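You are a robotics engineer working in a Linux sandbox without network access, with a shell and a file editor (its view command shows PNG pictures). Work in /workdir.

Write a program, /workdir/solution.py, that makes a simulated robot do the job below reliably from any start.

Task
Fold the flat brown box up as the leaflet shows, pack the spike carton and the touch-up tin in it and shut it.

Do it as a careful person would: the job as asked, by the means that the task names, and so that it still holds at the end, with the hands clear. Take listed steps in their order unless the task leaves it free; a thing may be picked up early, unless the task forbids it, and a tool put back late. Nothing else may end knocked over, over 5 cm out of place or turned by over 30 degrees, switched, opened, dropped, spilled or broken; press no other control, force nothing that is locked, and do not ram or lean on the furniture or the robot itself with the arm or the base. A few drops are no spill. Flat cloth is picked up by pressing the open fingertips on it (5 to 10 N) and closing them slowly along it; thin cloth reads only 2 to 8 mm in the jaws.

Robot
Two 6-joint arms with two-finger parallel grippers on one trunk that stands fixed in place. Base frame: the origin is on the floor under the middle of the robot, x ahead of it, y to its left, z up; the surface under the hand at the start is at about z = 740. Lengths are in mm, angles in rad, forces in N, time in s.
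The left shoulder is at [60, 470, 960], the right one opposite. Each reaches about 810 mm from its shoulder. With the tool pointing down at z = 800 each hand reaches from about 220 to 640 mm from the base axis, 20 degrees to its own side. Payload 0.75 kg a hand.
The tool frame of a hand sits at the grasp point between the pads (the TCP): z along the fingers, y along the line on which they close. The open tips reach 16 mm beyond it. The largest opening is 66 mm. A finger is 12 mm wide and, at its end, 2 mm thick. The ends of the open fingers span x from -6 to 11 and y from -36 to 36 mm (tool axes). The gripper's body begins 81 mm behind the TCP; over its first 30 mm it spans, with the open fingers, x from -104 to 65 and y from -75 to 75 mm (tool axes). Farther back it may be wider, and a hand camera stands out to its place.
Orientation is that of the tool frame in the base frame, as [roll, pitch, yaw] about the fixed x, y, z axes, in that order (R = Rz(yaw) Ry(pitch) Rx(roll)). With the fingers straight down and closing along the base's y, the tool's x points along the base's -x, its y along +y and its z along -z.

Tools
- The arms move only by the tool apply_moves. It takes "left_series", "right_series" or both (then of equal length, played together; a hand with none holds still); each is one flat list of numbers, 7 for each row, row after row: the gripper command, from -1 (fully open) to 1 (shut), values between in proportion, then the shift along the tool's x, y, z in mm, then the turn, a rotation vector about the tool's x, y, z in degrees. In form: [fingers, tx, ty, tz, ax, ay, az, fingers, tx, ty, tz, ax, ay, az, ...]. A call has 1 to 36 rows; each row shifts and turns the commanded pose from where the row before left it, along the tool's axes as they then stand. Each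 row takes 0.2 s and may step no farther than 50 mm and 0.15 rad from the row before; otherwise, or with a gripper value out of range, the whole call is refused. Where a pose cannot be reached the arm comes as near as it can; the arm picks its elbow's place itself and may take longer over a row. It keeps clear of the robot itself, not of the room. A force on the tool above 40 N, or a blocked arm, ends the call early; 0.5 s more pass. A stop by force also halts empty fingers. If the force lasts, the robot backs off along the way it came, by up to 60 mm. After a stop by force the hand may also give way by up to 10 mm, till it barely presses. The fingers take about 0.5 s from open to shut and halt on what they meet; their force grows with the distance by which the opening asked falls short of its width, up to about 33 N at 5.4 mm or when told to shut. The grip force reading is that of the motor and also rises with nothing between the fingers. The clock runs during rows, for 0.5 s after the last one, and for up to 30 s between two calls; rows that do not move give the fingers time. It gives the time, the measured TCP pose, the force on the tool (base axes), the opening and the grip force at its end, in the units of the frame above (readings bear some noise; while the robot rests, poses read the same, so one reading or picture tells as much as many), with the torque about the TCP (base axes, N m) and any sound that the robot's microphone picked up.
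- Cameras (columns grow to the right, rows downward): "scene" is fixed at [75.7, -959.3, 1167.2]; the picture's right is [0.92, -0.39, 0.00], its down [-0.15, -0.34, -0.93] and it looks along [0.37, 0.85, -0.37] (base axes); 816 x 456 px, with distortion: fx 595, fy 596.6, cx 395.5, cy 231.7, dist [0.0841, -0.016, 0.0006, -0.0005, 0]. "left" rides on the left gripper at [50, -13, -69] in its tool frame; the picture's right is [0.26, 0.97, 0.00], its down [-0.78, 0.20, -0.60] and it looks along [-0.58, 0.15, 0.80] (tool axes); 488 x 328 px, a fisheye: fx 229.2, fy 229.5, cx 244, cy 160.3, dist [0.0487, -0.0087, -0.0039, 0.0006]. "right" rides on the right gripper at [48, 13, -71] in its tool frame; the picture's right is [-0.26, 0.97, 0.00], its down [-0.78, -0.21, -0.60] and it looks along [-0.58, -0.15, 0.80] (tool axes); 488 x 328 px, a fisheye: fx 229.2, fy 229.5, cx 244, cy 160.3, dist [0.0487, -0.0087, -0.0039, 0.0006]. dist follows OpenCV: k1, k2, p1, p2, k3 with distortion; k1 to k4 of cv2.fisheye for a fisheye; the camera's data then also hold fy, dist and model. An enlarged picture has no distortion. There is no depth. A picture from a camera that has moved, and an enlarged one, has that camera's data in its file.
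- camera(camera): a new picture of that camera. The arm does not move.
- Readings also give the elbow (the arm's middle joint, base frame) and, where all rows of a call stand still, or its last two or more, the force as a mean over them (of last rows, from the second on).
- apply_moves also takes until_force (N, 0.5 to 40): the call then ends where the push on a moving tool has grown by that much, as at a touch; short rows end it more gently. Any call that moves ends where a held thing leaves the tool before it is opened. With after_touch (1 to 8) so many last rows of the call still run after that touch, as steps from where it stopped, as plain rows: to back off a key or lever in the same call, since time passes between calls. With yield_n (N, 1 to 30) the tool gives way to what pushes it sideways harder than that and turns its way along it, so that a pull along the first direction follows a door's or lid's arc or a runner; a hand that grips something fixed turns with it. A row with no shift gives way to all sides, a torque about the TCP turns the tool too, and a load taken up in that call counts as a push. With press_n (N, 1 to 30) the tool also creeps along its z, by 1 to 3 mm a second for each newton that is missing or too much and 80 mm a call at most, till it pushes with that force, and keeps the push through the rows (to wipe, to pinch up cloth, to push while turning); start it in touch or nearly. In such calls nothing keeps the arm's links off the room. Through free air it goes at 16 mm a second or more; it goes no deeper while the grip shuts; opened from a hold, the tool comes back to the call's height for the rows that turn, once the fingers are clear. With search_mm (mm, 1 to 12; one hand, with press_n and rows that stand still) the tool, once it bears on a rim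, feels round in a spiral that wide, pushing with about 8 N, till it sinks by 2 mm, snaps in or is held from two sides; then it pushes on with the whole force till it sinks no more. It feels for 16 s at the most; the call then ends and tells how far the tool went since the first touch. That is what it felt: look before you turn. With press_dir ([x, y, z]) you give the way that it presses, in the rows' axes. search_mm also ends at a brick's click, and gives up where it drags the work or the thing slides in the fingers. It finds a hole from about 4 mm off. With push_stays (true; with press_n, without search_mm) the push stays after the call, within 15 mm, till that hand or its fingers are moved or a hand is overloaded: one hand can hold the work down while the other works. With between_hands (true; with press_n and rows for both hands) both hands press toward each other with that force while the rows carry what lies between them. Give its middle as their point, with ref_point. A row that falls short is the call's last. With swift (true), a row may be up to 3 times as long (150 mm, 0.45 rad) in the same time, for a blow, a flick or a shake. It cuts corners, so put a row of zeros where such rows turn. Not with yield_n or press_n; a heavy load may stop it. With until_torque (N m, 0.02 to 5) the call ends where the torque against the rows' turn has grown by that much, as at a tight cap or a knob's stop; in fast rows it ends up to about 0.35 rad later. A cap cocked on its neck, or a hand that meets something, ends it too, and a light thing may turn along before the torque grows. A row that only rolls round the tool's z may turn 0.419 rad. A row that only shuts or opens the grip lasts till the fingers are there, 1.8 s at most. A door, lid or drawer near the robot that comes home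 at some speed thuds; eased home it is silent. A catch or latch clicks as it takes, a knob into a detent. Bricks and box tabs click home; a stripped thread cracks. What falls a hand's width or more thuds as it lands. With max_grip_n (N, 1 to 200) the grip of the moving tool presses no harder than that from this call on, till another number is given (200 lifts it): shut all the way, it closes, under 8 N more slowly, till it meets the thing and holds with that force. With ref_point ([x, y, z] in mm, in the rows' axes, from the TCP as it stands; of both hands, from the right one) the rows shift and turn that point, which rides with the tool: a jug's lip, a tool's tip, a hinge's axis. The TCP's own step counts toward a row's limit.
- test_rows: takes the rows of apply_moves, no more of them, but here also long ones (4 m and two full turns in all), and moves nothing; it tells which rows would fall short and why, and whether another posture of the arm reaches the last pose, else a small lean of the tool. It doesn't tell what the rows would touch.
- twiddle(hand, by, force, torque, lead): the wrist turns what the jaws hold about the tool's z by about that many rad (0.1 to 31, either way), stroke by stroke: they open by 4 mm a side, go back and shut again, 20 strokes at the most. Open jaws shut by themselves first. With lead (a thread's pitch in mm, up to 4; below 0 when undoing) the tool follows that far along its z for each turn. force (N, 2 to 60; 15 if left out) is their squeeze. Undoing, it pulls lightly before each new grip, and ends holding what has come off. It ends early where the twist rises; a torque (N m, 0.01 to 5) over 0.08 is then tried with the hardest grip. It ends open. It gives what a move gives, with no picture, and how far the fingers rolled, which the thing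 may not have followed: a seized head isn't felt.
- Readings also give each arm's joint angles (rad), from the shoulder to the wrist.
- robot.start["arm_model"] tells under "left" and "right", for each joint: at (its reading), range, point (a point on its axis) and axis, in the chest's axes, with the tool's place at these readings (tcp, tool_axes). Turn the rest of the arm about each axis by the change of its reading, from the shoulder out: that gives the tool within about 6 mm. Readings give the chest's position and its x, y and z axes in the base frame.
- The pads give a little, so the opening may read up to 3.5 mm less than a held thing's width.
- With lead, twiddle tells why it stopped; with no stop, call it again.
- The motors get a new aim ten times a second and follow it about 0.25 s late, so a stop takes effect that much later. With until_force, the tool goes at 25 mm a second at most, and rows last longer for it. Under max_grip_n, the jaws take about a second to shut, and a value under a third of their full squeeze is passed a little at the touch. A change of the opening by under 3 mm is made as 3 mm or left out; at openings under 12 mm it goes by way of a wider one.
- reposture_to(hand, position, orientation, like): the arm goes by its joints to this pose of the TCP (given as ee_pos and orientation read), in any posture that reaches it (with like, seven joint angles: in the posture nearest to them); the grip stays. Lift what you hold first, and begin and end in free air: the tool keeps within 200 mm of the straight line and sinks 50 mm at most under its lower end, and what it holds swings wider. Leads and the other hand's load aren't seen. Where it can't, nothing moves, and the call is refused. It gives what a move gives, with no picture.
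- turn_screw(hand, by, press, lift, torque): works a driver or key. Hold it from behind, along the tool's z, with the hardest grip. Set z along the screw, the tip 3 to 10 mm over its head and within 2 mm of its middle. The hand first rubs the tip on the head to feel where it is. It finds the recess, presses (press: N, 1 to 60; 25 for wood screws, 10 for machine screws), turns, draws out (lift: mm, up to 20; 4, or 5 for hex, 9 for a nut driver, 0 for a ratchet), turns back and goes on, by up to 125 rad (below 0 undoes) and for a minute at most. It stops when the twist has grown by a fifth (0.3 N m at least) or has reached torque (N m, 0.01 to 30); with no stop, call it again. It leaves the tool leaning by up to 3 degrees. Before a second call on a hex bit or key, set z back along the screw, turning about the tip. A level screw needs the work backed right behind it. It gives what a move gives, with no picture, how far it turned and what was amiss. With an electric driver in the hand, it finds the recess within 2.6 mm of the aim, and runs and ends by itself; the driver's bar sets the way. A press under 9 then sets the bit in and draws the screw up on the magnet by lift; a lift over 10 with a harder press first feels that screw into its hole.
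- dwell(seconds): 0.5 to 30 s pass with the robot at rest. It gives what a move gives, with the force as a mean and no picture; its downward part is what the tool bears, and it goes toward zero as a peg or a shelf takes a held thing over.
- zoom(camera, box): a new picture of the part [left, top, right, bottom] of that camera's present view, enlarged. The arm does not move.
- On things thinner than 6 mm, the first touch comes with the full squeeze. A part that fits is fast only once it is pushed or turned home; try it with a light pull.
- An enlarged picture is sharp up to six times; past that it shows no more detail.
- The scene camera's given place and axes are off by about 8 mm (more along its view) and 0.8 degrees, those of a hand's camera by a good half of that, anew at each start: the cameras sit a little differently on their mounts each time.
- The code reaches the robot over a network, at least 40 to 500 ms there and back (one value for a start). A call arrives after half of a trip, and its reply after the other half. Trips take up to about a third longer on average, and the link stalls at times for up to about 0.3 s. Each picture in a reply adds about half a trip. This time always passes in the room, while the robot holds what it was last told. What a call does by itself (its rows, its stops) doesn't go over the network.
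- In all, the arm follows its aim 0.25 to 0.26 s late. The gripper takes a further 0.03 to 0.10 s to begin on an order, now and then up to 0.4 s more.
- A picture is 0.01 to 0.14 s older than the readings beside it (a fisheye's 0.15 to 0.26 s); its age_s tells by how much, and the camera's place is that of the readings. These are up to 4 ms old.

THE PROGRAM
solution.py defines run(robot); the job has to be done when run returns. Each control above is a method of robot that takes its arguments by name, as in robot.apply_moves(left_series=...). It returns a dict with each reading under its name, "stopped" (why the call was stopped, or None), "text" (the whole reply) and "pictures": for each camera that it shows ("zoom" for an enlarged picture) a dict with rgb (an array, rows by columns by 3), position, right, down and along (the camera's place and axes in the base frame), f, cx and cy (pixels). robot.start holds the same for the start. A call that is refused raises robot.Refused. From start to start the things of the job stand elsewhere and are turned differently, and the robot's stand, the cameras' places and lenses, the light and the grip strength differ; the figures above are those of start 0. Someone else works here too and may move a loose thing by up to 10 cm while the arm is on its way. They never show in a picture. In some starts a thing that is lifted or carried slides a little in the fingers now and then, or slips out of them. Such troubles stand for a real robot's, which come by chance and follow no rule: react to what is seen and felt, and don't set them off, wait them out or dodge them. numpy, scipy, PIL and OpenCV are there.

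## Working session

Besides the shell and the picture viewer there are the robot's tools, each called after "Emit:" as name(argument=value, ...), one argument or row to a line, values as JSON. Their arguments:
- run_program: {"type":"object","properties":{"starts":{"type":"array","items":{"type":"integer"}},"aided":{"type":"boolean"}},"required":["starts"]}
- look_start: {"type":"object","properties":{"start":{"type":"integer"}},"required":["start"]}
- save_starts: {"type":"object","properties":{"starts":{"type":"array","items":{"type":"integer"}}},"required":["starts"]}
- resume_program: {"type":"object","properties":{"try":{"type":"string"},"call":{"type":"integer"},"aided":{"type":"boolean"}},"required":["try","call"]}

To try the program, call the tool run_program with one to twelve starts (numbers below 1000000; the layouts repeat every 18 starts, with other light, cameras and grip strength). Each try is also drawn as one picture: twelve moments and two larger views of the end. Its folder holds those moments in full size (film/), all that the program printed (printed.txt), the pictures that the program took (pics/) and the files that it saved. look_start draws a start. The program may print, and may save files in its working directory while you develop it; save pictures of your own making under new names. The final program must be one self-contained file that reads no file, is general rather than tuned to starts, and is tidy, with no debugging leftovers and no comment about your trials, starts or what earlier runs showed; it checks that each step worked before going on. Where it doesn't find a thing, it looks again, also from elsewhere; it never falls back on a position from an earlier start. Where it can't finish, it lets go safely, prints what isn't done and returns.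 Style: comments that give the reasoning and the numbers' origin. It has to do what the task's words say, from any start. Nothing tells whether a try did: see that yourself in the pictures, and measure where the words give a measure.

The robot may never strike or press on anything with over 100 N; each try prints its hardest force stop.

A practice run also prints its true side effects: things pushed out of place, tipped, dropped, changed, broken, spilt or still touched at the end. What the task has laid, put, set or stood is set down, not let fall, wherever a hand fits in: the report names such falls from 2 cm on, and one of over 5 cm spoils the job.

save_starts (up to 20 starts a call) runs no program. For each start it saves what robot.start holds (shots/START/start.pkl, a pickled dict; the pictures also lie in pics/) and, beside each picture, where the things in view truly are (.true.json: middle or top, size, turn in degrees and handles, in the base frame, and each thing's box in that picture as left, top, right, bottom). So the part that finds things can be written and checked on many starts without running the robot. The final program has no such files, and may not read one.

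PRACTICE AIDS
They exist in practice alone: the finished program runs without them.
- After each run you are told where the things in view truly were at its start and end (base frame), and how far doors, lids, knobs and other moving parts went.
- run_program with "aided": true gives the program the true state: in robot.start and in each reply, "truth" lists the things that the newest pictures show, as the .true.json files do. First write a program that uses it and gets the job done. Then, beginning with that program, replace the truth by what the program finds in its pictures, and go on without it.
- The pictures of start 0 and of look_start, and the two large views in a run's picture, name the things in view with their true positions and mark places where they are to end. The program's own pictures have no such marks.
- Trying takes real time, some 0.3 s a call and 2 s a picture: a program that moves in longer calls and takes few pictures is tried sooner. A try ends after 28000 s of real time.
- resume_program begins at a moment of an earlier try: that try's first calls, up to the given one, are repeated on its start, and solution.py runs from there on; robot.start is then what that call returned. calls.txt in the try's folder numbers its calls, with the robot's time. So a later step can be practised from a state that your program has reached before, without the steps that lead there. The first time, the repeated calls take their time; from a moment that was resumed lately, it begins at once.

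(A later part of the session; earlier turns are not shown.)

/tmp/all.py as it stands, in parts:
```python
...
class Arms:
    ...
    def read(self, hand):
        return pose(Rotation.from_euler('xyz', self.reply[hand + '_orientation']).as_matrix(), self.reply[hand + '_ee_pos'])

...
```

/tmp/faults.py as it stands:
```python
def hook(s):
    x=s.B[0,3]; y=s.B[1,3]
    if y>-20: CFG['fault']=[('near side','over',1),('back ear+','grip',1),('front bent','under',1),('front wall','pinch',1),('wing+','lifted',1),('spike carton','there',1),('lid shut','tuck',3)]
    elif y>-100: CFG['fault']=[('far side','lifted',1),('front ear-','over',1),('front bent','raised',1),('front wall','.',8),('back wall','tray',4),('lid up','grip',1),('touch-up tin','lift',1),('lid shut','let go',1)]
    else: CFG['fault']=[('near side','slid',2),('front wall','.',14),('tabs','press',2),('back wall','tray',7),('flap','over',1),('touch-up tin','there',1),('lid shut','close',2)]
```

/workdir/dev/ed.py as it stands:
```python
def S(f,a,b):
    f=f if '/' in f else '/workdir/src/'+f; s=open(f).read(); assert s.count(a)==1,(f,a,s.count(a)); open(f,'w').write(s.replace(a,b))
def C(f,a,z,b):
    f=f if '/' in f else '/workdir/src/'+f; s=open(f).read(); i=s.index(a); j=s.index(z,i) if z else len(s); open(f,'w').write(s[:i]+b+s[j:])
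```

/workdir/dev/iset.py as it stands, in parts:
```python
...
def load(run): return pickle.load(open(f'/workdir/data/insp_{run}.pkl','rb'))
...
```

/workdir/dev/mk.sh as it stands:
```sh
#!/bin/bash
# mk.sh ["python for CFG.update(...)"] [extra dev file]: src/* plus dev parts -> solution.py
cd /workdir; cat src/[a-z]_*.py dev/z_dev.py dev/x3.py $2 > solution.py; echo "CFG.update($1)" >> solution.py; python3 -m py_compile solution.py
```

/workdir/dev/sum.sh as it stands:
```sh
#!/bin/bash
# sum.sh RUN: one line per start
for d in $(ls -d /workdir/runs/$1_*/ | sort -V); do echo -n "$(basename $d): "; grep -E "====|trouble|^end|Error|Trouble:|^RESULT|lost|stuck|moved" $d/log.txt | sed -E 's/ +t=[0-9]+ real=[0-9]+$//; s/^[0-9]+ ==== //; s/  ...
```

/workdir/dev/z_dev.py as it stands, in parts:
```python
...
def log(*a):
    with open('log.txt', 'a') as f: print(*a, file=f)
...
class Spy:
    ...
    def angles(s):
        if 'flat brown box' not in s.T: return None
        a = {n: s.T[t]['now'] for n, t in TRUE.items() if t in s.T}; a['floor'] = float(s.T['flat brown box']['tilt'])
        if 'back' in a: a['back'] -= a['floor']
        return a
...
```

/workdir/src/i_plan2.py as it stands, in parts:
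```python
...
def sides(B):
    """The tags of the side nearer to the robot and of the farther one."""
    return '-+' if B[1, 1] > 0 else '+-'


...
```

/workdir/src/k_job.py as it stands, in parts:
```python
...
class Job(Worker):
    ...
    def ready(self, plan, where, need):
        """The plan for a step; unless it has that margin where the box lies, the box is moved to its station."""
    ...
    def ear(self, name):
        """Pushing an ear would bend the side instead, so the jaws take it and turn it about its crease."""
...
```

```bash
cd /workdir; cut -c1-150 runs/097_start1004/log.txt | tail -n +5 | grep -vE " slid |^$|look (left|right)" | head -60
```

```text
322 hold R(0,105,5)(0,1,0) w0 f(0,3,22) | box(396,125,-180)d(-1,-2,0)
325 tray L(0,-75,68)(0,-4,-10) w0 f(0,-10,-2) -4.3 | WT=93 IW=86 T=11
326 tray L(13,-36,104)(13,-1,-1) w0 f(-1,-1,-4) 11.6 | WT=87 IW=92 T=0
327 tray L(13,13,120)(13,2,1) w0 f(3,-3,1) 32.4 | 
341 items (612,203,147) (523,289,0) | box(392,114,180)d(4,11,0)
341 look survey 1.00/1561 err(3,-3,0) d(3,9,0) [T=0 FW=88 BW=0 L=0] | 
345 look all 1.00/655 err(4,-4,0) d(0,1,0) [T=0 FW=88 BW=0 L=0] be-+4 | 
345 ==== back wall  t=749 real=62
345 slide (372,2,180) (0,-30) (0,270) | 
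361 look all 1.00/675 err(3,-3,0) d(-6,-5,-1) [] be-+4 | box(375,10,179)d(2,7,0)
361 plan m=7 right | 
366 hold L(-24,-42,8)(1,-2,0) w0 f(-2,4,16) | BW=-5 L=-2 T=3 box(375,13,180)d(0,-3,1)
367 grip R(50,81,20)(-2,-1,-4) w2 f(-5,-9,0) | be+=78 box(374,11,-179)d(1,2,1)
368 over R(52,62,19)(-10,10,-5) w2 f(-3,3,0) | S+=89 be+=125 box(374,8,-175)d(0,3,4)
377 look all 1.00/760 err(2,-4,0) d(1,-8,5) [S+=92 be+=84] | BW=0 L=0 be+=82 T=0 box(375,18,-176)d(-2,-10,-1)
377 plan m=11 right | 
382 hold L(26,-45,6)(1,-5,0) w0 f(-1,3,16) | 
383 grip R(-48,85,19)(5,0,-5) w2 f(4,2,1) | be-=78
384 over R(-57,51,19)(5,-1,-5) w2 f(9,7,-1) | be-=138 box(372,15,-178)d(3,3,-2)
393 look all 0.99/743 err(2,-4,1) d(3,1,-1) [S-=87 be-=84] | be-=82 box(373,17,-177)d(-1,-2,1)
393 plan m=18 left | 
399 hold R(2,106,5)(3,1,0) w0 f(4,4,21) | 
402 tray L(-6,-72,67)(-6,-4,-11) w0 f(0,-10,-1) -0.8 | T=16
403 tray L(-11,-50,105)(-11,-7,-9) w0 f(-1,-10,0) -0.5 | WT=82 IW=97 S-=88 T=31
404 tray L(-7,-8,143)(-7,1,1) w0 f(0,-8,4) 1.4 | be+=86 be-=86 T=50
405 tray L(-7,30,163)(-7,0,0) w0 f(1,-7,8) -1.0 | T=65
406 tray L(-6,73,173)(-6,1,0) w0 f(2,-6,6) -3.6 | be+=89 be-=89 T=80
407 tray L(-7,115,173)(-7,-1,0) w0 f(4,-11,9) -7.3 | be+=106 be-=106 T=91
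408 tray L(-7,115,173)(-7,-1,0) w0 f(4,-9,8) -7.0 | be+=111 be-=111
409 tray L(-8,75,174)(-8,2,0) w0 f(-6,5,6) -3.8 | be+=89 be-=89 T=77
410 tray L(-8,30,164)(-8,1,0) w0 f(-6,2,4) -2.0 | T=62
411 tray L(-9,-7,145)(-9,2,1) w0 f(-6,1,6) 0.6 | be+=86 be-=86 T=47
420 look all 1.00/532 err(2,-4,0) d(-1,1,0) [T=39 FW=86 BW=0 L=0] WT+5 IW-7 | T=39
420 STOP wing+
end n=420 t=922 real=194
```

```bash
cd /workdir; cat > /tmp/p.py <<'P'
exec(open('/workdir/dev/ed.py').read())
S('k_job.py','''        for tag in sides(self.B) * (self.tried % 3 == 1 and self.angles['floor'] + self.angles['back'] < 10):
            self.ear('back ear' + tag)
        hand, R, holder = self.ready(plan_tip, 'lid', 6 if self.tried else 99)
''','''        flat = self.angles['floor'] + self.angles['back'] < 10
        if flat and self.tried % 3 == 1:
            for tag in sides(self.B):
                self.ear('back ear' + tag)
        # Any margin is too little for a flat tray: it has to go to the station now, while two hands can slide it.
        hand, R, holder = self.ready(plan_tip, 'lid', 99 if flat else 6)
''')
S('k_job.py','''        hand, grip, holder = self.ready(partial(plan_ear, name=name), 'ears', 6)
''','''        # With less margin the holding hand leans on the ears that stand already, and bends them back out.
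        hand, grip, holder = self.ready(partial(plan_ear, name=name), 'ears', 12)
''')
P
python3 /tmp/p.py
dev/mk.sh "hook=hook" /tmp/faults.py
```

```text
(no output)
```

Emit:
run_program(
  starts=[111,114,109],
  aided=true,
)

```text
start 111: the program ran to its end; ended at 1653 s after 770 calls; force stops 0; side effects: none; picture: runs/098_start111/film.png
truly, at the start (base frame, mm): flat brown box middle [442.0, 9.0, 742.0], turned -164.0 degrees; spike carton middle [620.0, 271.0, 750.0], turned 24.0 degrees; flat brown box inside top [442.0, 8.0, 743.0], turned -164.0 degrees; touch-up tin middle [347.0, 264.0, 750.0], turned 120.0 degrees; flat brown box right side middle [333.0, -23.0, 742.0], turned to -0.0 degrees (shut 90.0, open 0.0); flat brown box right back ear middle [364.0, -126.0, 742.0], turned to -0.0 degrees (shut 90.0, open 0.0); flat brown box inner wall middle [395.0, 170.0, 742.0], turned to 0.0 degrees (shut 90.0, open 0.0); flat brown box right front ear middle [303.0, 81.0, 742.0], turned to -0.0 degrees (shut 90.0, open 0.0); flat brown box back wall middle [473.0, -94.0, 742.0], turned to -0.1 degrees (shut 90.0, open 0.0); flat brown box wall top middle [403.0, 142.0, 742.0], turned to -0.0 degrees (shut 90.0, open 0.0); flat brown box front wall middle [411.0, 113.0, 742.0], turned to 0.0 degrees (shut 90.0, open 0.0); flat brown box right lid wing middle [404.0, -225.0, 741.0], turned to -0.0 degrees (shut 90.0, open 0.0); flat brown box left front ear middle [520.0, 144.0, 742.0], turned to -0.0 degrees (shut 90.0, open 0.0); flat brown box left side middle [551.0, 41.0, 742.0], turned to -0.0 degrees (shut 90.0, open 0.0); flat brown box lid middle [502.0, -193.0, 741.0], turned to 0.1 degrees (shut 90.0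, open 0.0); flat brown box left back ear middle [581.0, -62.0, 742.0], turned to -0.0 degrees (shut 90.0, open 0.0)
truly, at the end (base frame, mm): flat brown box middle [399.0, 28.0, 741.0], turned -180.0 degrees; spike carton middle [424.0, 19.0, 753.0], turned -91.0 degrees; flat brown box inside top [399.0, 26.0, 743.0], turned -180.0 degrees; touch-up tin middle [363.0, 16.0, 753.0], turned 118.0 degrees; flat brown box lid flap middle [399.0, -91.0, 945.0], turned to 64.3 degrees (shut 90.0, open 0.0); flat brown box wall top middle [399.0, 106.0, 795.0], turned to 85.3 degrees (shut 90.0, open 0.0); blue spike middle [501.0, -405.0, 785.0], turned -90.0 degrees; flat brown box front wall middle [399.0, 110.0, 768.0], turned to 89.5 degrees (shut 90.0, open 0.0); flat brown box right front ear middle [341.0, 106.0, 769.0], turned to 89.6 degrees (shut 90.0, open 0.0); flat brown box inner wall middle [399.0, 103.0, 769.0], turned to 93.9 degrees (shut 90.0, open 0.0); flat brown box lid middle [399.0, -99.0, 857.0], turned to 34.4 degrees (shut 90.0, open 0.0); blue spike middle [551.0, -405.0, 785.0], turned -90.0 degrees; flat brown box right lid wing middle [320.0, -80.0, 863.0], turned to 98.8 degrees (shut 90.0, open 0.0); flat brown box left lid wing middle [478.0, -80.0, 863.0], turned to 98.9 degrees (shut 90.0, open 0.0); blue spike middle [603.0, -405.0, 785.0], turned -90.0 degrees; drilled block middle [578.0, -405.0, 760.0], turned -90.0 degrees
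truly, parts that move: flat brown box right side turns from 90 (shut) to 0 (open) degrees: -0 at the start, -0 to 161.1 on the way, 89 at the end; flat brown box right back ear turns from 90 (shut) to 0 (open) degrees: -0 at the start, -78.7 to 141.2 on the way, 86.1 at the end; flat brown box inner wall turns from 90 (shut) to 0 (open) degrees: 0 at the start, -1.2 to 110.6 on the way, 93.9 at the end; flat brown box right front ear turns from 90 (shut) to 0 (open) degrees: -0 at the start, -78.7 to 137.6 on the way, 89.6 at the end; flat brown box back wall turns from 90 (shut) to 0 (open) degrees: -0.1 at the start, -1.6 to 90.5 on the way, 48 at the end; flat brown box wall top turns from 90 (shut) to 0 (open) degrees: -0 at the start, -1.1 to 97.4 on the way, 85.3 at the end; flat brown box front wall turns from 90 (shut) to 0 (open) degrees: 0 at the start, -0.5 to 91.7 on the way, 89.5 at the end; flat brown box right lid wing turns from 90 (shut) to 0 (open) degrees: -0 at the start, -0 to 172 on the way, 98.8 at the end

start 114: the program ran to its end; ended at 1184 s after 637 calls; force stops 1, the hardest at 40 N; side effects: none; picture: runs/098_start114/film.png
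truly, at the start (base frame, mm): flat brown box middle [457.0, -54.0, 742.0], turned 17.0 degrees; spike carton middle [315.0, 187.0, 753.0], turned -82.0 degrees; flat brown box inside top [456.0, -52.0, 743.0], turned 17.0 degrees; touch-up tin middle [631.0, 266.0, 750.0], turned 34.0 degrees; flat brown box left side middle [348.0, -86.0, 741.0], turned to 0.0 degrees (shut 90.0, open 0.0); flat brown box left back ear middle [318.0, 17.0, 741.0], turned to 0.0 degrees (shut 90.0, open 0.0); flat brown box left front ear middle [379.0, -189.0, 741.0], turned to 0.0 degrees (shut 90.0, open 0.0); flat brown box back wall middle [426.0, 50.0, 741.0], turned to -0.0 degrees (shut 90.0, open 0.0); flat brown box front wall middle [488.0, -158.0, 741.0], turned to 0.0 degrees (shut 90.0, open 0.0); flat brown box wall top middle [496.0, -186.0, 741.0], turned to 0.0 degrees (shut 90.0, open 0.0); flat brown box left lid wing middle [298.0, 123.0, 741.0], turned to 0.0 degrees (shut 90.0, open 0.0); flat brown box lid flap middle [369.0, 243.0, 741.0], turned to 0.0 degrees (shut 90.0, open 0.0); flat brown box inner wall middle [504.0, -214.0, 741.0], turned to 0.0 degrees (shut 90.0, open 0.0); flat brown box lid middle [397.0, 149.0, 741.0], turned to 0.0 degrees (shut 90.0, open 0.0); flat brown box right side middle [565.0, -22.0, 742.0], turned to -0.0 degrees (shut 90.0, open 0.0); flat brown box right back ear middle [535.0, 81.0, 742.0], turned to 0.0 degrees (shut 90.0, open 0.0)
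truly, at the end (base frame, mm): flat brown box middle [388.0, -6.0, 741.0], turned -3.0 degrees; spike carton middle [584.0, 194.0, 750.0], turned 120.0 degrees; flat brown box inside top [388.0, -4.0, 743.0], turned -3.0 degrees; touch-up tin middle [631.0, 266.0, 750.0], turned 34.0 degrees; flat brown box lid flap middle [405.0, 303.0, 742.0], turned to 1.2 degrees (shut 90.0, open 0.0); flat brown box lid middle [400.0, 205.0, 741.0], turned to 0.0 degrees (shut 90.0, open 0.0); flat brown box left lid wing middle [298.0, 214.0, 742.0], turned to 0.3 degrees (shut 90.0, open 0.0); blue spike middle [551.0, -455.0, 785.0], turned -90.0 degrees; flat brown box wall top middle [381.0, -123.0, 785.0], turned to 18.2 degrees (shut 90.0, open 0.0); flat brown box inner wall middle [383.0, -101.0, 801.0], turned to 82.8 degrees (shut 90.0, open 0.0); flat brown box right lid wing middle [502.0, 202.0, 742.0], turned to 0.5 degrees (shut 90.0, open 0.0); flat brown box front wall middle [383.0, -105.0, 762.0], turned to 49.9 degrees (shut 90.0, open 0.0); blue spike middle [601.0, -455.0, 785.0], turned -90.0 degrees; flat brown box left front ear middle [327.0, -82.0, 767.0], turned to 88.3 degrees (shut 90.0, open 0.0); flat brown box right front ear middle [440.0, -88.0, 767.0], turned to 88.3 degrees (shut 90.0, open 0.0); flat brown box back wall middle [394.0, 102.0, 741.0], turned to -0.0 degrees (shut 90.0, open 0.0)
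truly, parts that move: flat brown box left side turns from 90 (shut) to 0 (open) degrees: 0 at the start, 0 to 160.8 on the way, 91.3 at the end; flat brown box left back ear turns from 90 (shut) to 0 (open) degrees: 0 at the start, -77.4 to 140.7 on the way, 79.8 at the end; flat brown box left front ear turns from 90 (shut) to 0 (open) degrees: 0 at the start, -77.5 to 138.7 on the way, 88.3 at the end; flat brown box back wall turns from 90 (shut) to 0 (open) degrees: -0 at the start, -1.8 to 3.1 on the way, -0 at the end; flat brown box front wall turns from 90 (shut) to 0 (open) degrees: 0 at the start, -1.5 to 91.7 on the way, 49.9 at the end; flat brown box wall top turns from 90 (shut) to 0 (open) degrees: 0 at the start, -4.6 to 60.2 on the way, 18.2 at the end; flat brown box left lid wing turns from 90 (shut) to 0 (open) degrees: 0 at the start, 0 to 0.5 on the way, 0.3 at the end; flat brown box lid flap turns from 90 (shut) to 0 (open) degrees: 0 at the start, 0 to 1.2 on the way, 1.2 at the end

start 109: the program ran to its end; ended at 1754 s after 756 calls; force stops 1, the hardest at 40 N; side effects: none; picture: runs/098_start109/film.png
truly, at the start (base frame, mm): flat brown box middle [442.0, -162.0, 741.0], turned -18.0 degrees; spike carton middle [582.0, 164.0, 752.0], turned -159.0 degrees; flat brown box inside top [443.0, -161.0, 743.0], turned -18.0 degrees; touch-up tin middle [325.0, 137.0, 750.0], turned 159.0 degrees; flat brown box left lid wing middle [412.0, 74.0, 741.0], turned to 0.0 degrees (shut 90.0, open 0.0); flat brown box lid flap middle [539.0, 132.0, 741.0], turned to -0.0 degrees (shut 90.0, open 0.0); flat brown box left side middle [335.0, -127.0, 741.0], turned to -0.0 degrees (shut 90.0, open 0.0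); flat brown box left front ear middle [301.0, -229.0, 741.0], turned to -0.0 degrees (shut 90.0, open 0.0); flat brown box lid middle [508.0, 39.0, 741.0], turned to 0.0 degrees (shut 90.0, open 0.0); flat brown box left back ear middle [368.0, -25.0, 741.0], turned to 0.0 degrees (shut 90.0, open 0.0); flat brown box front wall middle [408.0, -265.0, 741.0], turned to -0.0 degrees (shut 90.0, open 0.0); flat brown box wall top middle [399.0, -293.0, 741.0], turned to 0.0 degrees (shut 90.0, open 0.0); flat brown box inner wall middle [390.0, -321.0, 741.0], turned to 0.0 degrees (shut 90.0, open 0.0); flat brown box back wall middle [476.0, -59.0, 741.0], turned to 0.0 degrees (shut 90.0, open 0.0); flat brown box right lid wing middle [606.0, 10.0, 741.0], turned to 0.0 degrees (shut 90.0, open 0.0); flat brown box right side middle [550.0, -197.0, 741.0], turned to 0.0 degrees (shut 90.0, open 0.0)
truly, at the end (base frame, mm): flat brown box middle [404.0, -31.0, 741.0], turned -7.0 degrees; flat brown box wall top middle [395.0, -109.0, 795.0], turned to 89.6 degrees (shut 90.0, open 0.0); flat brown box front wall middle [394.0, -112.0, 768.0], turned to 89.5 degrees (shut 90.0, open 0.0); flat brown box inner wall middle [395.0, -105.0, 768.0], turned to 89.7 degrees (shut 90.0, open 0.0); flat brown box left back ear middle [357.0, 54.0, 768.0], turned to 89.5 degrees (shut 90.0, open 0.0); blue spike middle [551.0, -555.0, 785.0], turned -90.0 degrees; flat brown box back wall middle [414.0, 51.0, 768.0], turned to 87.8 degrees (shut 90.0, open 0.0); flat brown box lid middle [405.0, -24.0, 791.0], turned to 94.6 degrees (shut 90.0, open 0.0); flat brown box left side middle [318.0, -20.0, 768.0], turned to 89.7 degrees (shut 90.0, open 0.0); blue spike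 middle [601.0, -555.0, 785.0], turned -90.0 degrees; flat brown box left lid wing middle [326.0, -17.0, 771.0], turned to 98.9 degrees (shut 90.0, open 0.0); flat brown box right side middle [490.0, -41.0, 768.0], turned to 89.7 degrees (shut 90.0, open 0.0); drilled block middle [628.0, -555.0, 760.0], turned -90.0 degrees; blue spike middle [653.0, -555.0, 785.0], turned -90.0 degrees; blue spike middle [707.0, -555.0, 785.0], turned -90.0 degrees
truly, parts that move: flat brown box left lid wing turns from 90 (shut) to 0 (open) degrees: 0 at the start, 0 to 172 on the way, 98.9 at the end; flat brown box lid flap turns from 90 (shut) to 0 (open) degrees: -0 at the start, -0.1 to 117.7 on the way, 85.1 at the end; flat brown box left side turns from 90 (shut) to 0 (open) degrees: -0 at the start, -0 to 160.8 on the way, 89.7 at the end; flat brown box left front ear turns from 90 (shut) to 0 (open) degrees: -0 at the start, -77.7 to 139.3 on the way, 89.6 at the end; flat brown box lid turns from 90 (shut) to 0 (open) degrees: 0 at the start, -1.5 to 94.7 on the way, 94.6 at the end; flat brown box left back ear turns from 90 (shut) to 0 (open) degrees: 0 at the start, -77.7 to 138 on the way, 89.5 at the end; flat brown box front wall turns from 90 (shut) to 0 (open) degrees: -0 at the start, -0.1 to 90.7 on the way, 89.5 at the end; flat brown box wall top turns from 90 (shut) to 0 (open) degrees: 0 at the start, 0 to 98 on the way, 89.6 at the end
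```

```bash
cd /workdir; dev/sum.sh 098
```

```text
098_start109: near;70 trouble FAULT slid;near;far;be-;be+;fe-;234 trouble (left hand):  40 N ;fe-;fe+;front bent;front wall;330 trouble FAULT .;front wall;tabs;383 trouble FAULT press;tabs;back wall;468 trouble FAULT tray;wing-;wing+;flap;573 trouble FAULT over;lid up;tabs again;carton;tin;657 trouble FAULT there;tin;lid shut;706 trouble FAULT close;lid shut;RESULT The box is packed and shut.;end n=756;
098_start111: near;41 trouble FAULT over;near;far;be+;148 trouble FAULT grip;be+;be-;fe+;fe-;front bent;261 trouble FAULT under;front bent;front wall;333 trouble FAULT pinch;tabs;tabs;tabs;back wall;wing+;481 trouble FAULT lifted;wing+;wing-;flap;lid up;tabs again;carton;637 trouble FAULT there;carton;tin;lid shut;712 trouble FAULT tuck;RESULT Looking again from elsewhere: the box is not where it was;RESULT Looking again from elsewhere: the box is not where it was;RESULT Looking again from elsewhere: the box is not where it was;RESULT Stopped: the box is not to be seen. Not done: lid shut;end n=770;
098_start114: near;far;84 trouble FAULT lifted;far;be-;be+;fe-;199 trouble FAULT over;fe+;front bent;241 trouble FAULT raised;front bent;front wall;295 trouble FAULT .;front wall;front wall;front wall;435 trouble (left hand):  40 N ;front wall;front wall;front wall;front wall;RESULT Stopped: it did not come out right. Not done: front wall, tabs, back wall, wing-, w;end n=637;
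```

```bash
cd /workdir; echo "--109"; awk '$1>=205 && $1<=260' runs/098_start109/log.txt | cut -c1-170 | grep -v "^$"; echo "--111"; awk '$1>=700' runs/098_start111/log.txt | cut -c1-190; echo "--114"; awk '$1>=280 && $1<=360' runs/098_start114/log.txt | cut -c1-170
```

```text
--109
211 look all 1.00/574 err(10,4,0) d(-1,1,0) [S-=91 be-=83] | be-=80
211 ==== back ear+  t=431 real=326
211 plan m=27 left | 
213 look left 1.00/169 err(10,3,0) d(0,-1,0) | 
216 hold R(-29,-67,4)(-3,-7,0) w0 f(-2,-1,17) | 
217 grip L(90,115,17)(0,3,-7) w2 f(11,-8,0) | S+=89 be+=-5 box(363,-11,0)d(1,0,-1)
219 over L(59,51,21)(-3,-1,-3) w2 f(-5,7,0) | FW=2 BW=-3 S+=88 be+=138 box(361,-10,2)d(-2,1,2)
228 look all 0.99/561 err(10,4,0) d(-1,2,1) [S+=88 be+=81] | BW=0 be+=80
228 ==== front ear-  t=474 real=357
228 plan m=18 right | 
230 look right 0.99/87 err(10,3,0) d(0,-1,0) | 
233 hold L(0,55,8)(0,0,0) w0 f(-2,1,18) | 
234 trouble stopped in row 3 (left hand): the force on the tool passed its limit at 40 N (the readings are from after the stop); the commanded pose is now the measured on
249 items (632,201,180) (249,-291,0) | fe-=-18
249 look survey 0.99/1210 err(11,4,1) d(-3,0,-2) [S-=91 fe-=-21] | 
253 look all 0.99/588 err(10,4,1) d(-1,0,0) [S-=91 fe-=-18] | 
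253 ==== front ear-  t=530 real=406
253 plan m=17 right | 
255 look right 0.99/82 err(10,4,1) d(0,0,0) | 
258 hold L(1,57,7)(1,2,0) w0 f(-3,3,20) | 
259 grip R(-93,-113,22)(-3,-1,-2) w2 f(-6,-8,3) | FW=0 fe-=-2 box(354,-13,-3)d(-4,-1,-2)
--111
begin (442,13,-163) {'ton': '(618,273,24)', 'tin': '(347,265,0)'} | 
AGAIN Once more, near side: FAULT over
AGAIN Once more, back ear+: FAULT grip
AGAIN Once more, front bent: FAULT under
AGAIN Once more, tabs: it did not come out right
AGAIN Once more, tabs: it did not come out right
AGAIN Once more, wing+: FAULT lifted
AGAIN Once more, spike carton: FAULT there
700 item touch-up tin (365,9,0) | 
700 ==== lid shut  t=1415 real=1479
700 plan m=34 right | 
703 look left 1.00/98 err(-2,0,0) d(0,0,0) IW-4 be+-4 | 
705 ready L(-3,-85,43)(-3,2,1) w0 f(3,-2,2) R(-4,305,42)(-2,-1,-3) w66 f(0,0,1) | 
707 close R(-5,73,82)(-3,3,2) w66 f(4,6,4) | BW=90 L=34 be+=90 be-=90 box(405,22,-179)d(-2,-1,0)
708 close R(-4,57,66)(-2,0,3) w66 f(3,5,3) | L=57
709 up L(1,-79,124)(1,0,-1) w0 f(4,-4,1) R(-4,56,65)(-2,-1,3) w66 f(3,4,3) | 
710 tuck L(-1,-71,109)(-1,1,-1) w0 f(4,-5,3) R(-3,54,63)(-1,-3,0) w66 f(1,4,4) | L=60 LF=84
711 tuck L(-1,-65,108)(-1,1,3) w0 f(4,-7,3) R(-1,53,62)(1,-4,-1) w66 f(-4,0,1) | L=63 LF=96 box(403,23,-179)d(2,-1,0)
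712 tuck L(2,-58,100)(2,4,3) w0 f(0,-5,2) R(0,53,61)(2,-4,1) w66 f(-3,3,4) | BW=88 L=64 LF=116
712 trouble FAULT tuck | 
726 items (422,18,-90) (362,15,0) | BW=48 L=34 LF=64 be+=86 be-=86 box(399,28,-180)d(4,-5,-1) ton(424,19,753,-91,0) tin(363,16,753,0,0)
726 look survey 0.67/1349 err(0,2,1) d(2,-9,-1) [BW=57 L=0 LF=60] IW-4 BW+9 L-34 LF-4 be+-7 be--6 | 
730 look first 0.38/377 err(-4,3,3) d(4,-1,2) [T=82 BW=96 L=77 LF=13 S-=94] T+82 IW-4 BW+48 L+43 LF-52 be+-7 S-+5 be--6 | 
730 look all 0.65/383 err(-3,2,2) d(2,0,2) [FW=46 WT=94 IW=15 BW=40 L=67 LF=108 fe+=69 be+=128 W+=116 S-=93 fe-=74 be-=99 W-=120] T+5 FW-43 WT+9 IW-79 BW-8 L+33 LF+44 S++5 fe+-20 be++41 W++1
RESULT Looking again from elsewhere: the box is not where it was
744 items (423,17,-90) None | 
744 look survey 0.72/777 err(0,1,0) d(0,1,0) [BW=60 L=0 LF=60 W-=93] IW-4 BW+12 L-34 LF-4 be+-7 be--6 W--6 | 
748 look first 0.42/387 err(-3,3,2) d(3,-2,2) [T=82 BW=96 L=77 LF=13 S-=94] T+82 IW-4 BW+48 L+43 LF-52 be+-7 S-+5 be--6 | 
748 look all 0.42/387 err(-3,3,2) d(3,-2,2) [T=82 BW=96 L=77 LF=13 S-=94] T+82 IW-4 BW+48 L+43 LF-52 be+-7 S-+5 be--6 | 
RESULT Looking again from elsewhere: the box is not where it was
762 items (424,19,-88) (363,14,0) | 
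762 look survey 0.78/1283 err(-1,3,1) d(1,-1,1) [BW=56 L=0 LF=60] IW-4 BW+8 L-34 LF-4 be+-7 be--6 | 
766 look first 0.38/368 err(-4,2,3) d(3,1,2) [T=82 BW=96 L=77 LF=14 S-=94] T+82 IW-4 BW+48 L+43 LF-50 be+-7 S-+5 be--6 | 
766 look all 0.64/376 err(-3,3,3) d(2,0,2) [FW=48 WT=94 IW=7 BW=40 L=66 LF=108 fe+=70 be+=126 W+=116 fe-=70 be-=131 W-=120] T+5 FW-42 WT+9 IW-86 BW-8 L+31 LF+44 S++5 fe+-20 be++40 W++17 fe--
RESULT Looking again from elsewhere: the box is not where it was
RESULT Stopped: the box is not to be seen. Not done: lid shut
DONE 
end n=770 t=1653 real=1828
--114
281 look all 0.97/457 err(2,5,0) d(6,4,0) [FW=25 WT=2 IW=0] fe+-4 | FW=23 WT=1 IW=1 fe+=84
281 ==== front wall  t=523 real=501
281 plan m=14 right along(0,-82) side-20 flip-1 | 
283 look right 0.92/97 err(2,5,0) d(0,0,0) fe+-4 | 
286 hold L(-3,23,3)(-2,5,0) w0 f(-2,4,24) | 
288 . R(6,-130,25)(-2,7,3) w66 f(-5,-3,3) | 
289 . R(4,-114,33)(-3,7,1) w66 f(-3,-4,-1) | FW=34
290 . R(3,-96,45)(-4,6,1) w66 f(-5,-4,2) | FW=44 WT=4 IW=4
291 . R(1,-83,59)(-5,4,-1) w60 f(-5,-6,0) | FW=62 WT=3 IW=1 S+=88 fe+=87 fe-=82
292 . R(1,-74,77)(-4,4,-3) w51 f(1,-1,-6) | FW=78 fe+=88 fe-=87
293 . R(1,-61,85)(-4,4,-2) w45 f(-6,-6,0) | FW=90 fe-=90
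294 . R(1,-52,84)(-3,2,-3) w46 f(-6,-13,0) | WT=14 IW=10 fe+=98 fe-=92
295 . R(1,-45,81)(-3,1,-2) w46 f(-7,-13,2) | WT=30 fe+=108 fe-=95
295 trouble FAULT . | 
309 items (587,201,120) (635,273,0) | FW=48 WT=11 IW=1 fe+=85 fe-=80 box(372,5,0)d(-3,8,0)
309 look survey 0.98/1133 err(1,4,0) d(-4,8,0) [FW=52 WT=0 IW=0 fe+=79 fe-=79] FW+4 WT-11 fe+-6 | 
313 look all 0.98/402 err(2,3,0) d(1,-1,0) [FW=53 WT=2 IW=0 fe+=87 fe-=82] FW+4 WT-10 | 
313 ==== front wall  t=580 real=574
313 plan m=14 right along(0,-82) side-20 flip-1 | 
315 look right 0.93/127 err(2,4,0) d(0,1,0) FW+6 WT-11 | 
318 hold L(-2,24,3)(-1,5,0) w0 f(-1,3,23) | FW=43
320 . R(4,-126,24)(-3,11,2) w66 f(-4,-2,2) | 
321 . R(2,-112,33)(-5,9,1) w66 f(-4,-2,0) | 
322 . R(2,-93,46)(-6,9,2) w66 f(-5,-2,2) | 
323 . R(1,-81,60)(-5,6,0) w60 f(-4,-4,0) | FW=63 fe-=83
324 . R(0,-72,78)(-5,6,-2) w50 f(0,-1,-4) | FW=78 fe+=88 fe-=87
325 . R(0,-59,87)(-4,6,0) w45 f(-4,-6,1) | FW=89 fe-=89
326 . R(-1,-49,85)(-5,5,-1) w46 f(-5,-10,1) | FW=91 WT=24 IW=7 fe+=92 fe-=93
327 . R(0,-43,82)(-5,4,-1) w46 f(-6,-13,3) | WT=36 IW=10 S+=86 fe+=111 fe-=97
328 . R(0,-34,80)(-4,4,1) w46 f(-6,-13,6) | WT=46 IW=15 fe+=116 fe-=99
329 . R(0,-32,69)(-4,1,-2) w45 f(-7,-8,12) | WT=40 IW=54 S-=81 fe+=108 fe-=97
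330 . R(3,-28,58)(-2,2,-6) w44 f(-3,-3,7) | IW=78 S-=83 fe+=92 fe-=93
331 . R(0,-38,57)(-4,3,-5) w44 f(4,11,2) | FW=88 IW=87 fe+=89 fe-=89
332 . R(-1,-44,60)(-6,6,-3) w43 f(7,14,1) | IW=90
334 back R(8,-151,53)(0,2,2) w50 f(-3,-2,3) | FW=52 WT=21 IW=50 fe+=84 fe-=83
335 . R(6,-86,52)(-2,6,2) w50 f(-3,-4,3) | FW=85 WT=26 IW=60 fe+=89 fe-=89
336 . R(5,-73,51)(-2,7,1) w50 f(-5,-3,3) | FW=89
337 . R(5,-66,51)(-2,6,1) w50 f(-4,-5,3) | 
338 . R(3,-64,42)(-3,3,-3) w50 f(-4,-4,3) | FW=87 WT=33 IW=76
339 . R(2,-61,36)(-3,3,-3) w50 f(-4,-4,4) | WT=36 IW=82
340 . R(2,-64,28)(-1,1,-2) w40 f(-4,-5,5) | FW=90 WT=40 IW=94 fe+=92 fe-=92
341 . R(3,-66,20)(1,0,1) w34 f(-6,-7,8) | IW=106 S-=86
343 . R(2,-68,5)(0,0,-4) w32 f(7,6,7) | IW=110 fe+=90 fe-=90
344 . R(2,-70,5)(0,2,-4) w28 f(10,12,-2) | WT=32 IW=120
345 pinch R(-3,-76,5)(-5,8,-7) w27 f(11,16,-10) | WT=28 IW=124 box(368,-2,-1)d(-4,-7,-1)
346 eased R(-3,-76,5)(-5,7,-7) w28 f(11,15,-9) | 
347 drag R(-3,-76,4)(-5,7,0) w28 f(-9,-5,16) | 
348 drag R(-3,-76,4)(-5,7,0) w27 f(-1,6,18) | 
350 open R(-1,-78,5)(-3,5,1) w40 f(2,5,0) | IW=119
358 look all 0.94/482 err(3,4,-1) d(-1,-17,-1) [FW=50 WT=0 IW=95 fe+=85 S-=87 fe-=94] WT-21 IW+21 fe-+9 | FW=51 WT=21 IW=74 S-=87 fe+=85 fe-=85 box(370,-13,-1)d(2,-11,0)
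358 ==== front wall  t=662 real=688
358 plan m=15 right along(0,-82) side-20 flip-1 | 
360 look right 0.92/61 err(3,5,0) d(0,0,0) WT-21 IW+20 fe-+9 | 
```

```bash
cd /workdir; cat src/g_sight2.py
```

```text
# ---------------------------------------------------------------- reading the fold angles

def family(name):
    """A panel and all that hang on it."""
    return [name] + [member for child, panel in PANELS.items() if panel[0] == name for member in family(child)]


def cut_edge(name):
    """Points along a panel's outline, except along its creases."""
    points = rim(PANELS[name][3], 6)[0]
    others = np.vstack([rim(panel[3], 1)[0] for other, panel in PANELS.items() if other != name])
    return points[cdist(points, others).min(1) > 1] + CARD / 2 * UP


# Each panel's shape on a 1 mm grid that begins at GRID, and the angles that its crease can take.
GRID = np.array([-150, -200])
STENCILS = {name: cv2.fillPoly(np.zeros((550, 300), np.uint8), [np.int32(np.round(panel[3] - GRID))], 1) for name, panel in PANELS.items()}
CUT_EDGES = {name: cut_edge(name) for name in PANELS}
RANGES = {'floor': (0, 96), 'back': (0, 96), 'side': (0, 120), 'front': (0, 96), 'top': (0, 96), 'inner': (0, 108), 'lid': (0, 96),
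          'flap': (0, 108), 'wing': (0, 120), 'front ear': (-60, 132), 'back ear': (-60, 132)}


def meet(rays, T, name):
    """How far each ray (eye, direction) goes to meet a panel, and the upward part of the face's normal there."""
    T = np.float32(inv(T))
    eye, way = rays[:, :3] @ T[:3, :3].T + T[:3, 3], rays[:, 3:6] @ T[:3, :3].T
    t = (CARD / 2 - eye[:, 2]) / (way[:, 2] + 1e-9)
    hit = (t > 0) & (pick(STENCILS[name], eye[:, :2] + t[:, None] * way[:, :2] - GRID) > 0)
    return np.where(hit, t, np.inf), -np.sign(way[:, 2]) * T[2, 2]


class Likeness:
    """Compares the pictures with the box as it would look at given fold angles, ray by ray.

    The card is redder than the bench, and as the light comes from above, the more upright the darker.
    A panel that is seen edge on covers no rays, so sharp lines along the cut edges count too."""

    def __init__(self, views, B, chart):
        self.views, self.B, self.eyes, self.lines, parts = views, B, [], [], []
        for view in views:
            T = inv(B) @ view.T
            eye, middle = T[:3, 3], MIDDLE[:3, 3] - T[:3, 3]
            step = 3.5 / max(np.linalg.norm(middle), 300)       # 3.5 mm at the box
            u, v = np.meshgrid(*[np.arange(-half, half, step) for half in np.array(view.size[::-1]) / 2 / view.lens['f']])
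            r = np.hypot(u, v)
            way = np.stack([u * np.sinc(r / np.pi), v * np.sinc(r / np.pi), np.cos(r)], -1).reshape(-1, 3) @ T[:3, :3].T
            way = way[np.linalg.norm(cross(way, middle), axis=1) < 290]
            tint, light, known = pick(np.dstack([view.tint, view.light, view.known]), view.project(xf(B, eye + 500 * way))).T
            red = np.clip((tint - 0.3 + 0.3 * np.minimum(light, 0)) / 0.4, 0, 1)
            # Red counts against empty space only in front of the bench, for floor and wall are red too.
            backed = on_bench(chart, xf(B, eye - way * eye[2] / np.minimum(way[:, 2:], -0.01))) > 8
            level = np.percentile(light[backed & (red > 0.9)], 85) if (backed & (red > 0.9)).any() else 0
            parts.append(np.c_[np.tile(eye, (len(way), 1)), way, red, light - level, red * np.where(backed, 1, 0.3)][known > 0.9])
            contrast = sum(cv2.morphologyEx(layer, cv2.MORPH_GRADIENT, np.ones((5, 5), np.uint8)) for layer in (view.light, view.card / 3))
            self.lines.append((np.clip((contrast - 0.1) / 0.2, 0, 1) - 0.4) * view.known)
            self.eyes.append(eye)
        self.rays = np.float32(np.vstack(parts))

    @staticmethod
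    def paint(rays, where, names, behind=None):
        """For each ray the distance to the nearest of these panels, and how badly its pixel fits that."""
        depth, misfit = behind or (np.inf, rays[:, 8])
        for name in names:
            t, upward = meet(rays, where[name], name)
            # Measured on the log scale: level card is 0.1 darker than its brightest parts, upright card 0.6.
            shade = np.minimum(((rays[:, 7] + 0.6 - 0.5 * upward) / 0.5) ** 2, 0.8)
            depth, misfit = np.minimum(t, depth), np.where(t < depth, 1 - rays[:, 6] * (1 - shade), misfit)
        return depth, misfit

    def sharpness(self, where, names):
        """How much of these panels' cut edges shows where it should."""
        points = np.vstack([xf(where[name], CUT_EDGES[name]) for name in names])
        rays = np.vstack([np.c_[np.tile(eye, (len(points), 1)), points - eye] for eye in self.eyes])
        in_sight = np.min([meet(rays, where[name], name)[0] for name in PANELS], 0) > 0.98
        return np.concatenate([pick(lines, view.project(xf(self.B, points))) for view, lines in zip(self.views, self.lines)]) @ in_sight

    def misfit(self, angles, rays, names, behind=None):
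        """A point of a cut edge, one every 6 mm, weighs as much as the four rays that pass near it."""
        where = placed(angles)
        return self.paint(rays, where, names, behind)[1].sum() - 4 * self.sharpness(where, names)

    def best_angle(self, angles, name):
        """Tries all angles of one crease. Where the pictures can't tell, the present one stands."""
        moving, where, crease = family(name), placed(angles), PANELS[name][1]
        radius = np.linalg.norm(np.vstack([SPREAD[each][:, :2] for each in moving]) - crease, axis=1).max()
        rays = self.rays[np.linalg.norm(cross(self.rays[:, 3:6], xf(where[name], [*crease, 0]) - self.rays[:, :3]), axis=1) < radius + 3]
        rest = self.paint(rays, where, [each for each in PANELS if each not in moving])
        cost = cache(lambda a: self.misfit({**angles, name: a}, rays, moving, rest) + 0.3 * abs(a - angles[name]))
        low, high = RANGES[name.strip('+-')]
        best = min([angles[name], *range(low, high + 1, 12 if len(moving) > 3 else 6)], key=cost)
        for step in 6, 3, 1.5:
            best = min([best, max(best - step, low), min(best + step, high)], key=cost)
        return best

    def best_angles(self, guesses, names):
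        """Crease by crease from the floor outward, from each of the guesses."""
        found = []
        for angles in map(dict, guesses):
            for _ in range(3):
                before = dict(angles)
                for name in PANELS:
                    if name in names:
                        angles[name] = self.best_angle(angles, name)
                if len(names) == 1 or max(abs(angles[name] - before[name]) for name in names) < 8:
                    break
            found.append(angles)
        return min(found, key=lambda angles: self.misfit(angles, self.rays, PANELS))
```

```bash
cd /workdir; python3 - <<'P'
import pickle,glob,re
import numpy as np
rows=[]
for d in sorted(glob.glob('runs/08[3-9]_*')+glob.glob('runs/09[0-8]_*')):
    try: txt=open(d+'/log.txt').read(); rec={e['n']:e for e in pickle.load(open(d+'/rec.pkl','rb'))}
    except Exception: continue
    m=re.search(r'==== front wall .*?(?=\n\d+ ====|\Z)',txt,re.S)
    if not m or 'FAULT' in m[0]: continue
    ns=[int(x) for x in re.findall(r'\n(\d+) \. ',m[0])]
    if len(ns)<13: continue
    a=lambda k:(round(rec[ns[k]]['angles']['top']),round(rec[ns[k]]['angles']['inner']))
    b=int(re.search(r'\n(\d+) back',m[0])[1]); e=rec[b]['angles']
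    rows.append((round(e['top']),round(e['inner']),d[5:],a(6),a(7),a(8),a(9),a(10),a(12), len(re.findall('==== front wall ',txt))))
rows.sort()
print(len(rows))
for r in rows[:8]+rows[len(rows)//2:len(rows)//2+2]+rows[-2:]: print(*r)
print([r[2] for r in rows if r[-1]>1])
e={e['n']:e for e in pickle.load(open('runs/098_start109/rec.pkl','rb'))}
for n in 233,234: print(n,e[n]['opts'],[ (h,np.round(e[n]['r'][h+'_ft_force']),np.round(e[n]['r'][h+'_ee_pos'])) for h in ('left','right')])
P
```

```text
51
27 39 084_start49 (12, 8) (29, 11) (51, 10) (49, 44) (49, 64) (51, 71) 6
40 20 089_start75 (14, 9) (30, 11) (53, 10) (62, 27) (58, 41) (72, 38) 1
40 26 092_start1004 (15, 10) (34, 10) (54, 10) (64, 26) (56, 49) (72, 47) 1
46 12 083_start12 (13, 8) (30, 10) (51, 10) (63, 24) (63, 28) (85, 24) 1
46 13 087_start59 (14, 9) (33, 10) (56, 9) (61, 23) (60, 30) (83, 26) 1
53 3 084_start36 (13, 8) (29, 10) (49, 10) (77, 11) (84, 16) (94, 9) 1
53 4 083_start15 (13, 9) (28, 11) (48, 11) (77, 14) (89, 15) (94, 10) 1
54 2 083_start16 (14, 10) (30, 11) (47, 11) (75, 11) (90, 11) (96, 8) 1
54 2 087_start71 (12, 9) (30, 11) (48, 10) (75, 11) (89, 10) (96, 8) 1
54 2 089_start80 (15, 10) (32, 11) (48, 11) (75, 11) (93, 11) (96, 8) 1
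56 3 083_start2 (15, 10) (33, 10) (55, 10) (84, 12) (98, 12) (97, 12) 1
56 3 085_start35 (16, 10) (40, 10) (56, 10) (88, 10) (97, 13) (97, 9) 1
['084_start49']
233 {'left_series': 12, 'press_n': 15, 'press_dir': [0.055928454473756134, 0.6912930292098248, 0.720406798792239]} [('left', array([-2.,  1., 18.]), array([363.,  64., 758.])), ('right', array([-0., -1.,  2.]), array([ 267., -137.,  781.]))]
234 {'right_series': 4} [('left', array([-2.,  0.,  2.]), array([362.,  62., 758.])), ('right', array([3., 2., 3.]), array([ 272., -139.,  780.]))]
```

```bash
cd /workdir; python3 - <<'P'
import pickle,glob,re
import numpy as np
rows=[]
for d in sorted(glob.glob('runs/08[3-9]_*')+glob.glob('runs/09[0-8]_*')):
    try: txt=open(d+'/log.txt').read(); rec={e['n']:e for e in pickle.load(open(d+'/rec.pkl','rb'))}
    except Exception: continue
    m=re.search(r'==== front wall .*?(?=\n\d+ ====|\Z)',txt,re.S)
    if not m or 'FAULT' in m[0]: continue
    L=re.findall(r'\n(\d+) \. (\w)\(([-\d,]+)\)\(([-\d,]+)\) w\d+ f\(([-\d,]+)\)',m[0])
    if len(L)<13: continue
    A=lambda k:rec[int(L[k][0])]['angles']
    b=int(re.search(r'\n(\d+) back',m[0])[1]); e=rec[b]['angles']
    plan=re.search(r'plan m=\d+ (\w)\w+ along\((-?\d+).*side(-?\d+) flip(-?\d)',m[0]); err=re.findall(r'look \w+ [\d./]+ err(\S+)',m[0])[0]
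    f=lambda k:'%d/%d e%d,%d s%d,%d'%tuple(round(A(k)[q]) for q in ('top','inner','front ear+','front ear-','side+','side-'))
    rows.append((round(A(9)['top']),d[5:].replace('start',''),','.join(plan.groups()),err,'|8',L[8][2],f(8),'|9',L[9][2],'f',L[9][4],f(9)))
rows.sort()
for r in rows[:14]+rows[14::3]: print(*r[1:])
P
```

```text
084_49 l,0,20,1 (4,1,1) |8 2,-34,78 51/10 e104,114 s82,85 |9 3,-31,67 f 7,-8,11 49/44 e98,103 s83,85
087_59 l,0,20,1 (-2,-3,0) |8 5,-34,73 56/9 e109,117 s82,84 |9 5,-32,66 f 9,-9,16 61/23 e106,108 s83,84
089_75 l,0,20,1 (0,2,1) |8 0,-32,77 53/10 e108,110 s84,84 |9 0,-30,66 f 5,-6,10 62/27 e100,101 s84,84
083_12 l,0,20,1 (2,-1,1) |8 4,-36,76 51/10 e106,110 s84,85 |9 4,-32,66 f 7,-9,13 63/24 e103,104 s84,85
092_1004 l,-10,20,1 (2,-4,-1) |8 -9,-32,78 54/10 e105,107 s84,85 |9 -8,-29,67 f 5,-5,11 64/26 e101,101 s85,85
089_84 l,0,20,1 (2,-1,0) |8 0,-33,79 46/11 e94,93 s85,87 |9 1,-27,65 f 6,-4,5 71/11 e95,94 s87,87
084_41 l,0,20,1 (-1,-3,0) |8 3,-33,77 53/10 e104,106 s84,85 |9 3,-30,63 f 5,-3,7 74/19 e96,96 s87,87
089_85 l,0,20,1 (5,1,1) |8 0,-34,80 44/11 e101,103 s84,85 |9 1,-30,67 f 6,-5,5 74/11 e94,93 s86,87
083_16 r,-10,-10,-1 (-5,5,0) |8 -9,-34,80 47/11 e97,94 s86,84 |9 -9,-29,66 f -5,-3,6 75/11 e95,96 s87,87
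087_71 l,0,10,1 (4,-4,0) |8 0,-33,80 48/10 e99,102 s84,85 |9 1,-30,67 f 3,-3,5 75/11 e96,94 s86,87
089_80 r,0,-10,-1 (-1,-3,0) |8 -2,-32,79 48/11 e93,94 s87,85 |9 -2,-27,65 f -4,-3,6 75/11 e93,96 s88,87
084_40 r,0,-10,-1 (-7,5,0) |8 0,-30,82 49/11 e94,94 s86,85 |9 -1,-27,68 f -5,-4,5 76/11 e91,93 s88,87
085_25 l,0,20,1 (1,-2,0) |8 -2,-36,79 47/11 e96,103 s83,86 |9 -1,-32,66 f 3,-3,6 76/11 e95,93 s87,87
087_55 r,10,-20,-1 (10,3,-1) |8 5,-37,77 46/10 e104,101 s85,84 |9 5,-32,64 f -4,-2,7 76/12 e98,98 s87,87
087_62 r,0,-10,-1 (-1,-4,-1) |8 1,-34,79 48/10 e97,95 s87,84 |9 0,-29,66 f -4,-3,6 76/11 e94,97 s88,87
083_17 l,0,10,1 (3,-6,-1) |8 3,-34,81 49/11 e93,92 s85,87 |9 4,-29,67 f 3,-3,4 77/11 e93,91 s88,88
084_37 r,0,-10,-1 (11,4,0) |8 -3,-31,79 52/10 e109,103 s85,83 |9 -4,-27,64 f -6,-3,4 77/12 e97,97 s87,87
087_70 r,0,-10,-1 (-4,6,0) |8 -1,-33,79 52/10 e97,95 s86,84 |9 -1,-28,65 f -1,0,6 78/11 e94,96 s88,87
084_43 l,0,20,1 (2,-4,0) |8 3,-33,80 51/10 e104,109 s83,85 |9 4,-29,64 f 5,-4,6 79/15 e96,96 s88,88
087_60 r,0,-10,-1 (2,6,0) |8 -3,-31,81 50/11 e93,94 s87,85 |9 -4,-27,65 f -4,-1,5 79/11 e90,93 s88,87
087_64 r,0,-10,-1 (-3,4,1) |8 -2,-30,78 54/10 e95,94 s86,85 |9 -3,-27,64 f -4,-3,6 80/11 e91,93 s88,88
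089_89 l,0,20,1 (3,-7,0) |8 0,-33,80 50/10 e96,99 s85,86 |9 0,-30,65 f 5,-4,5 80/11 e93,91 s87,88
085_31 l,0,20,1 (5,0,1) |8 -1,-35,79 50/10 e94,93 s85,87 |9 0,-31,64 f 0,0,6 83/10 e92,90 s88,88
083_9 l,0,20,1 (1,-4,0) |8 2,-32,79 51/10 e100,104 s84,85 |9 3,-30,63 f 5,-4,7 84/11 e93,93 s88,88
089_88 r,-10,-10,-1 (-2,6,0) |8 -15,-29,78 55/10 e102,97 s86,84 |9 -15,-28,63 f -5,-4,4 84/11 e93,94 s88,88
089_79 l,0,20,1 (2,-2,1) |8 0,-34,77 53/10 e96,102 s84,86 |9 1,-31,62 f 7,-4,6 85/12 e95,95 s89,89
085_35 l,0,20,1 (2,-7,0) |8 1,-30,77 56/10 e93,90 s86,88 |9 2,-29,60 f 6,-6,6 88/10 e90,90 s89,89
```

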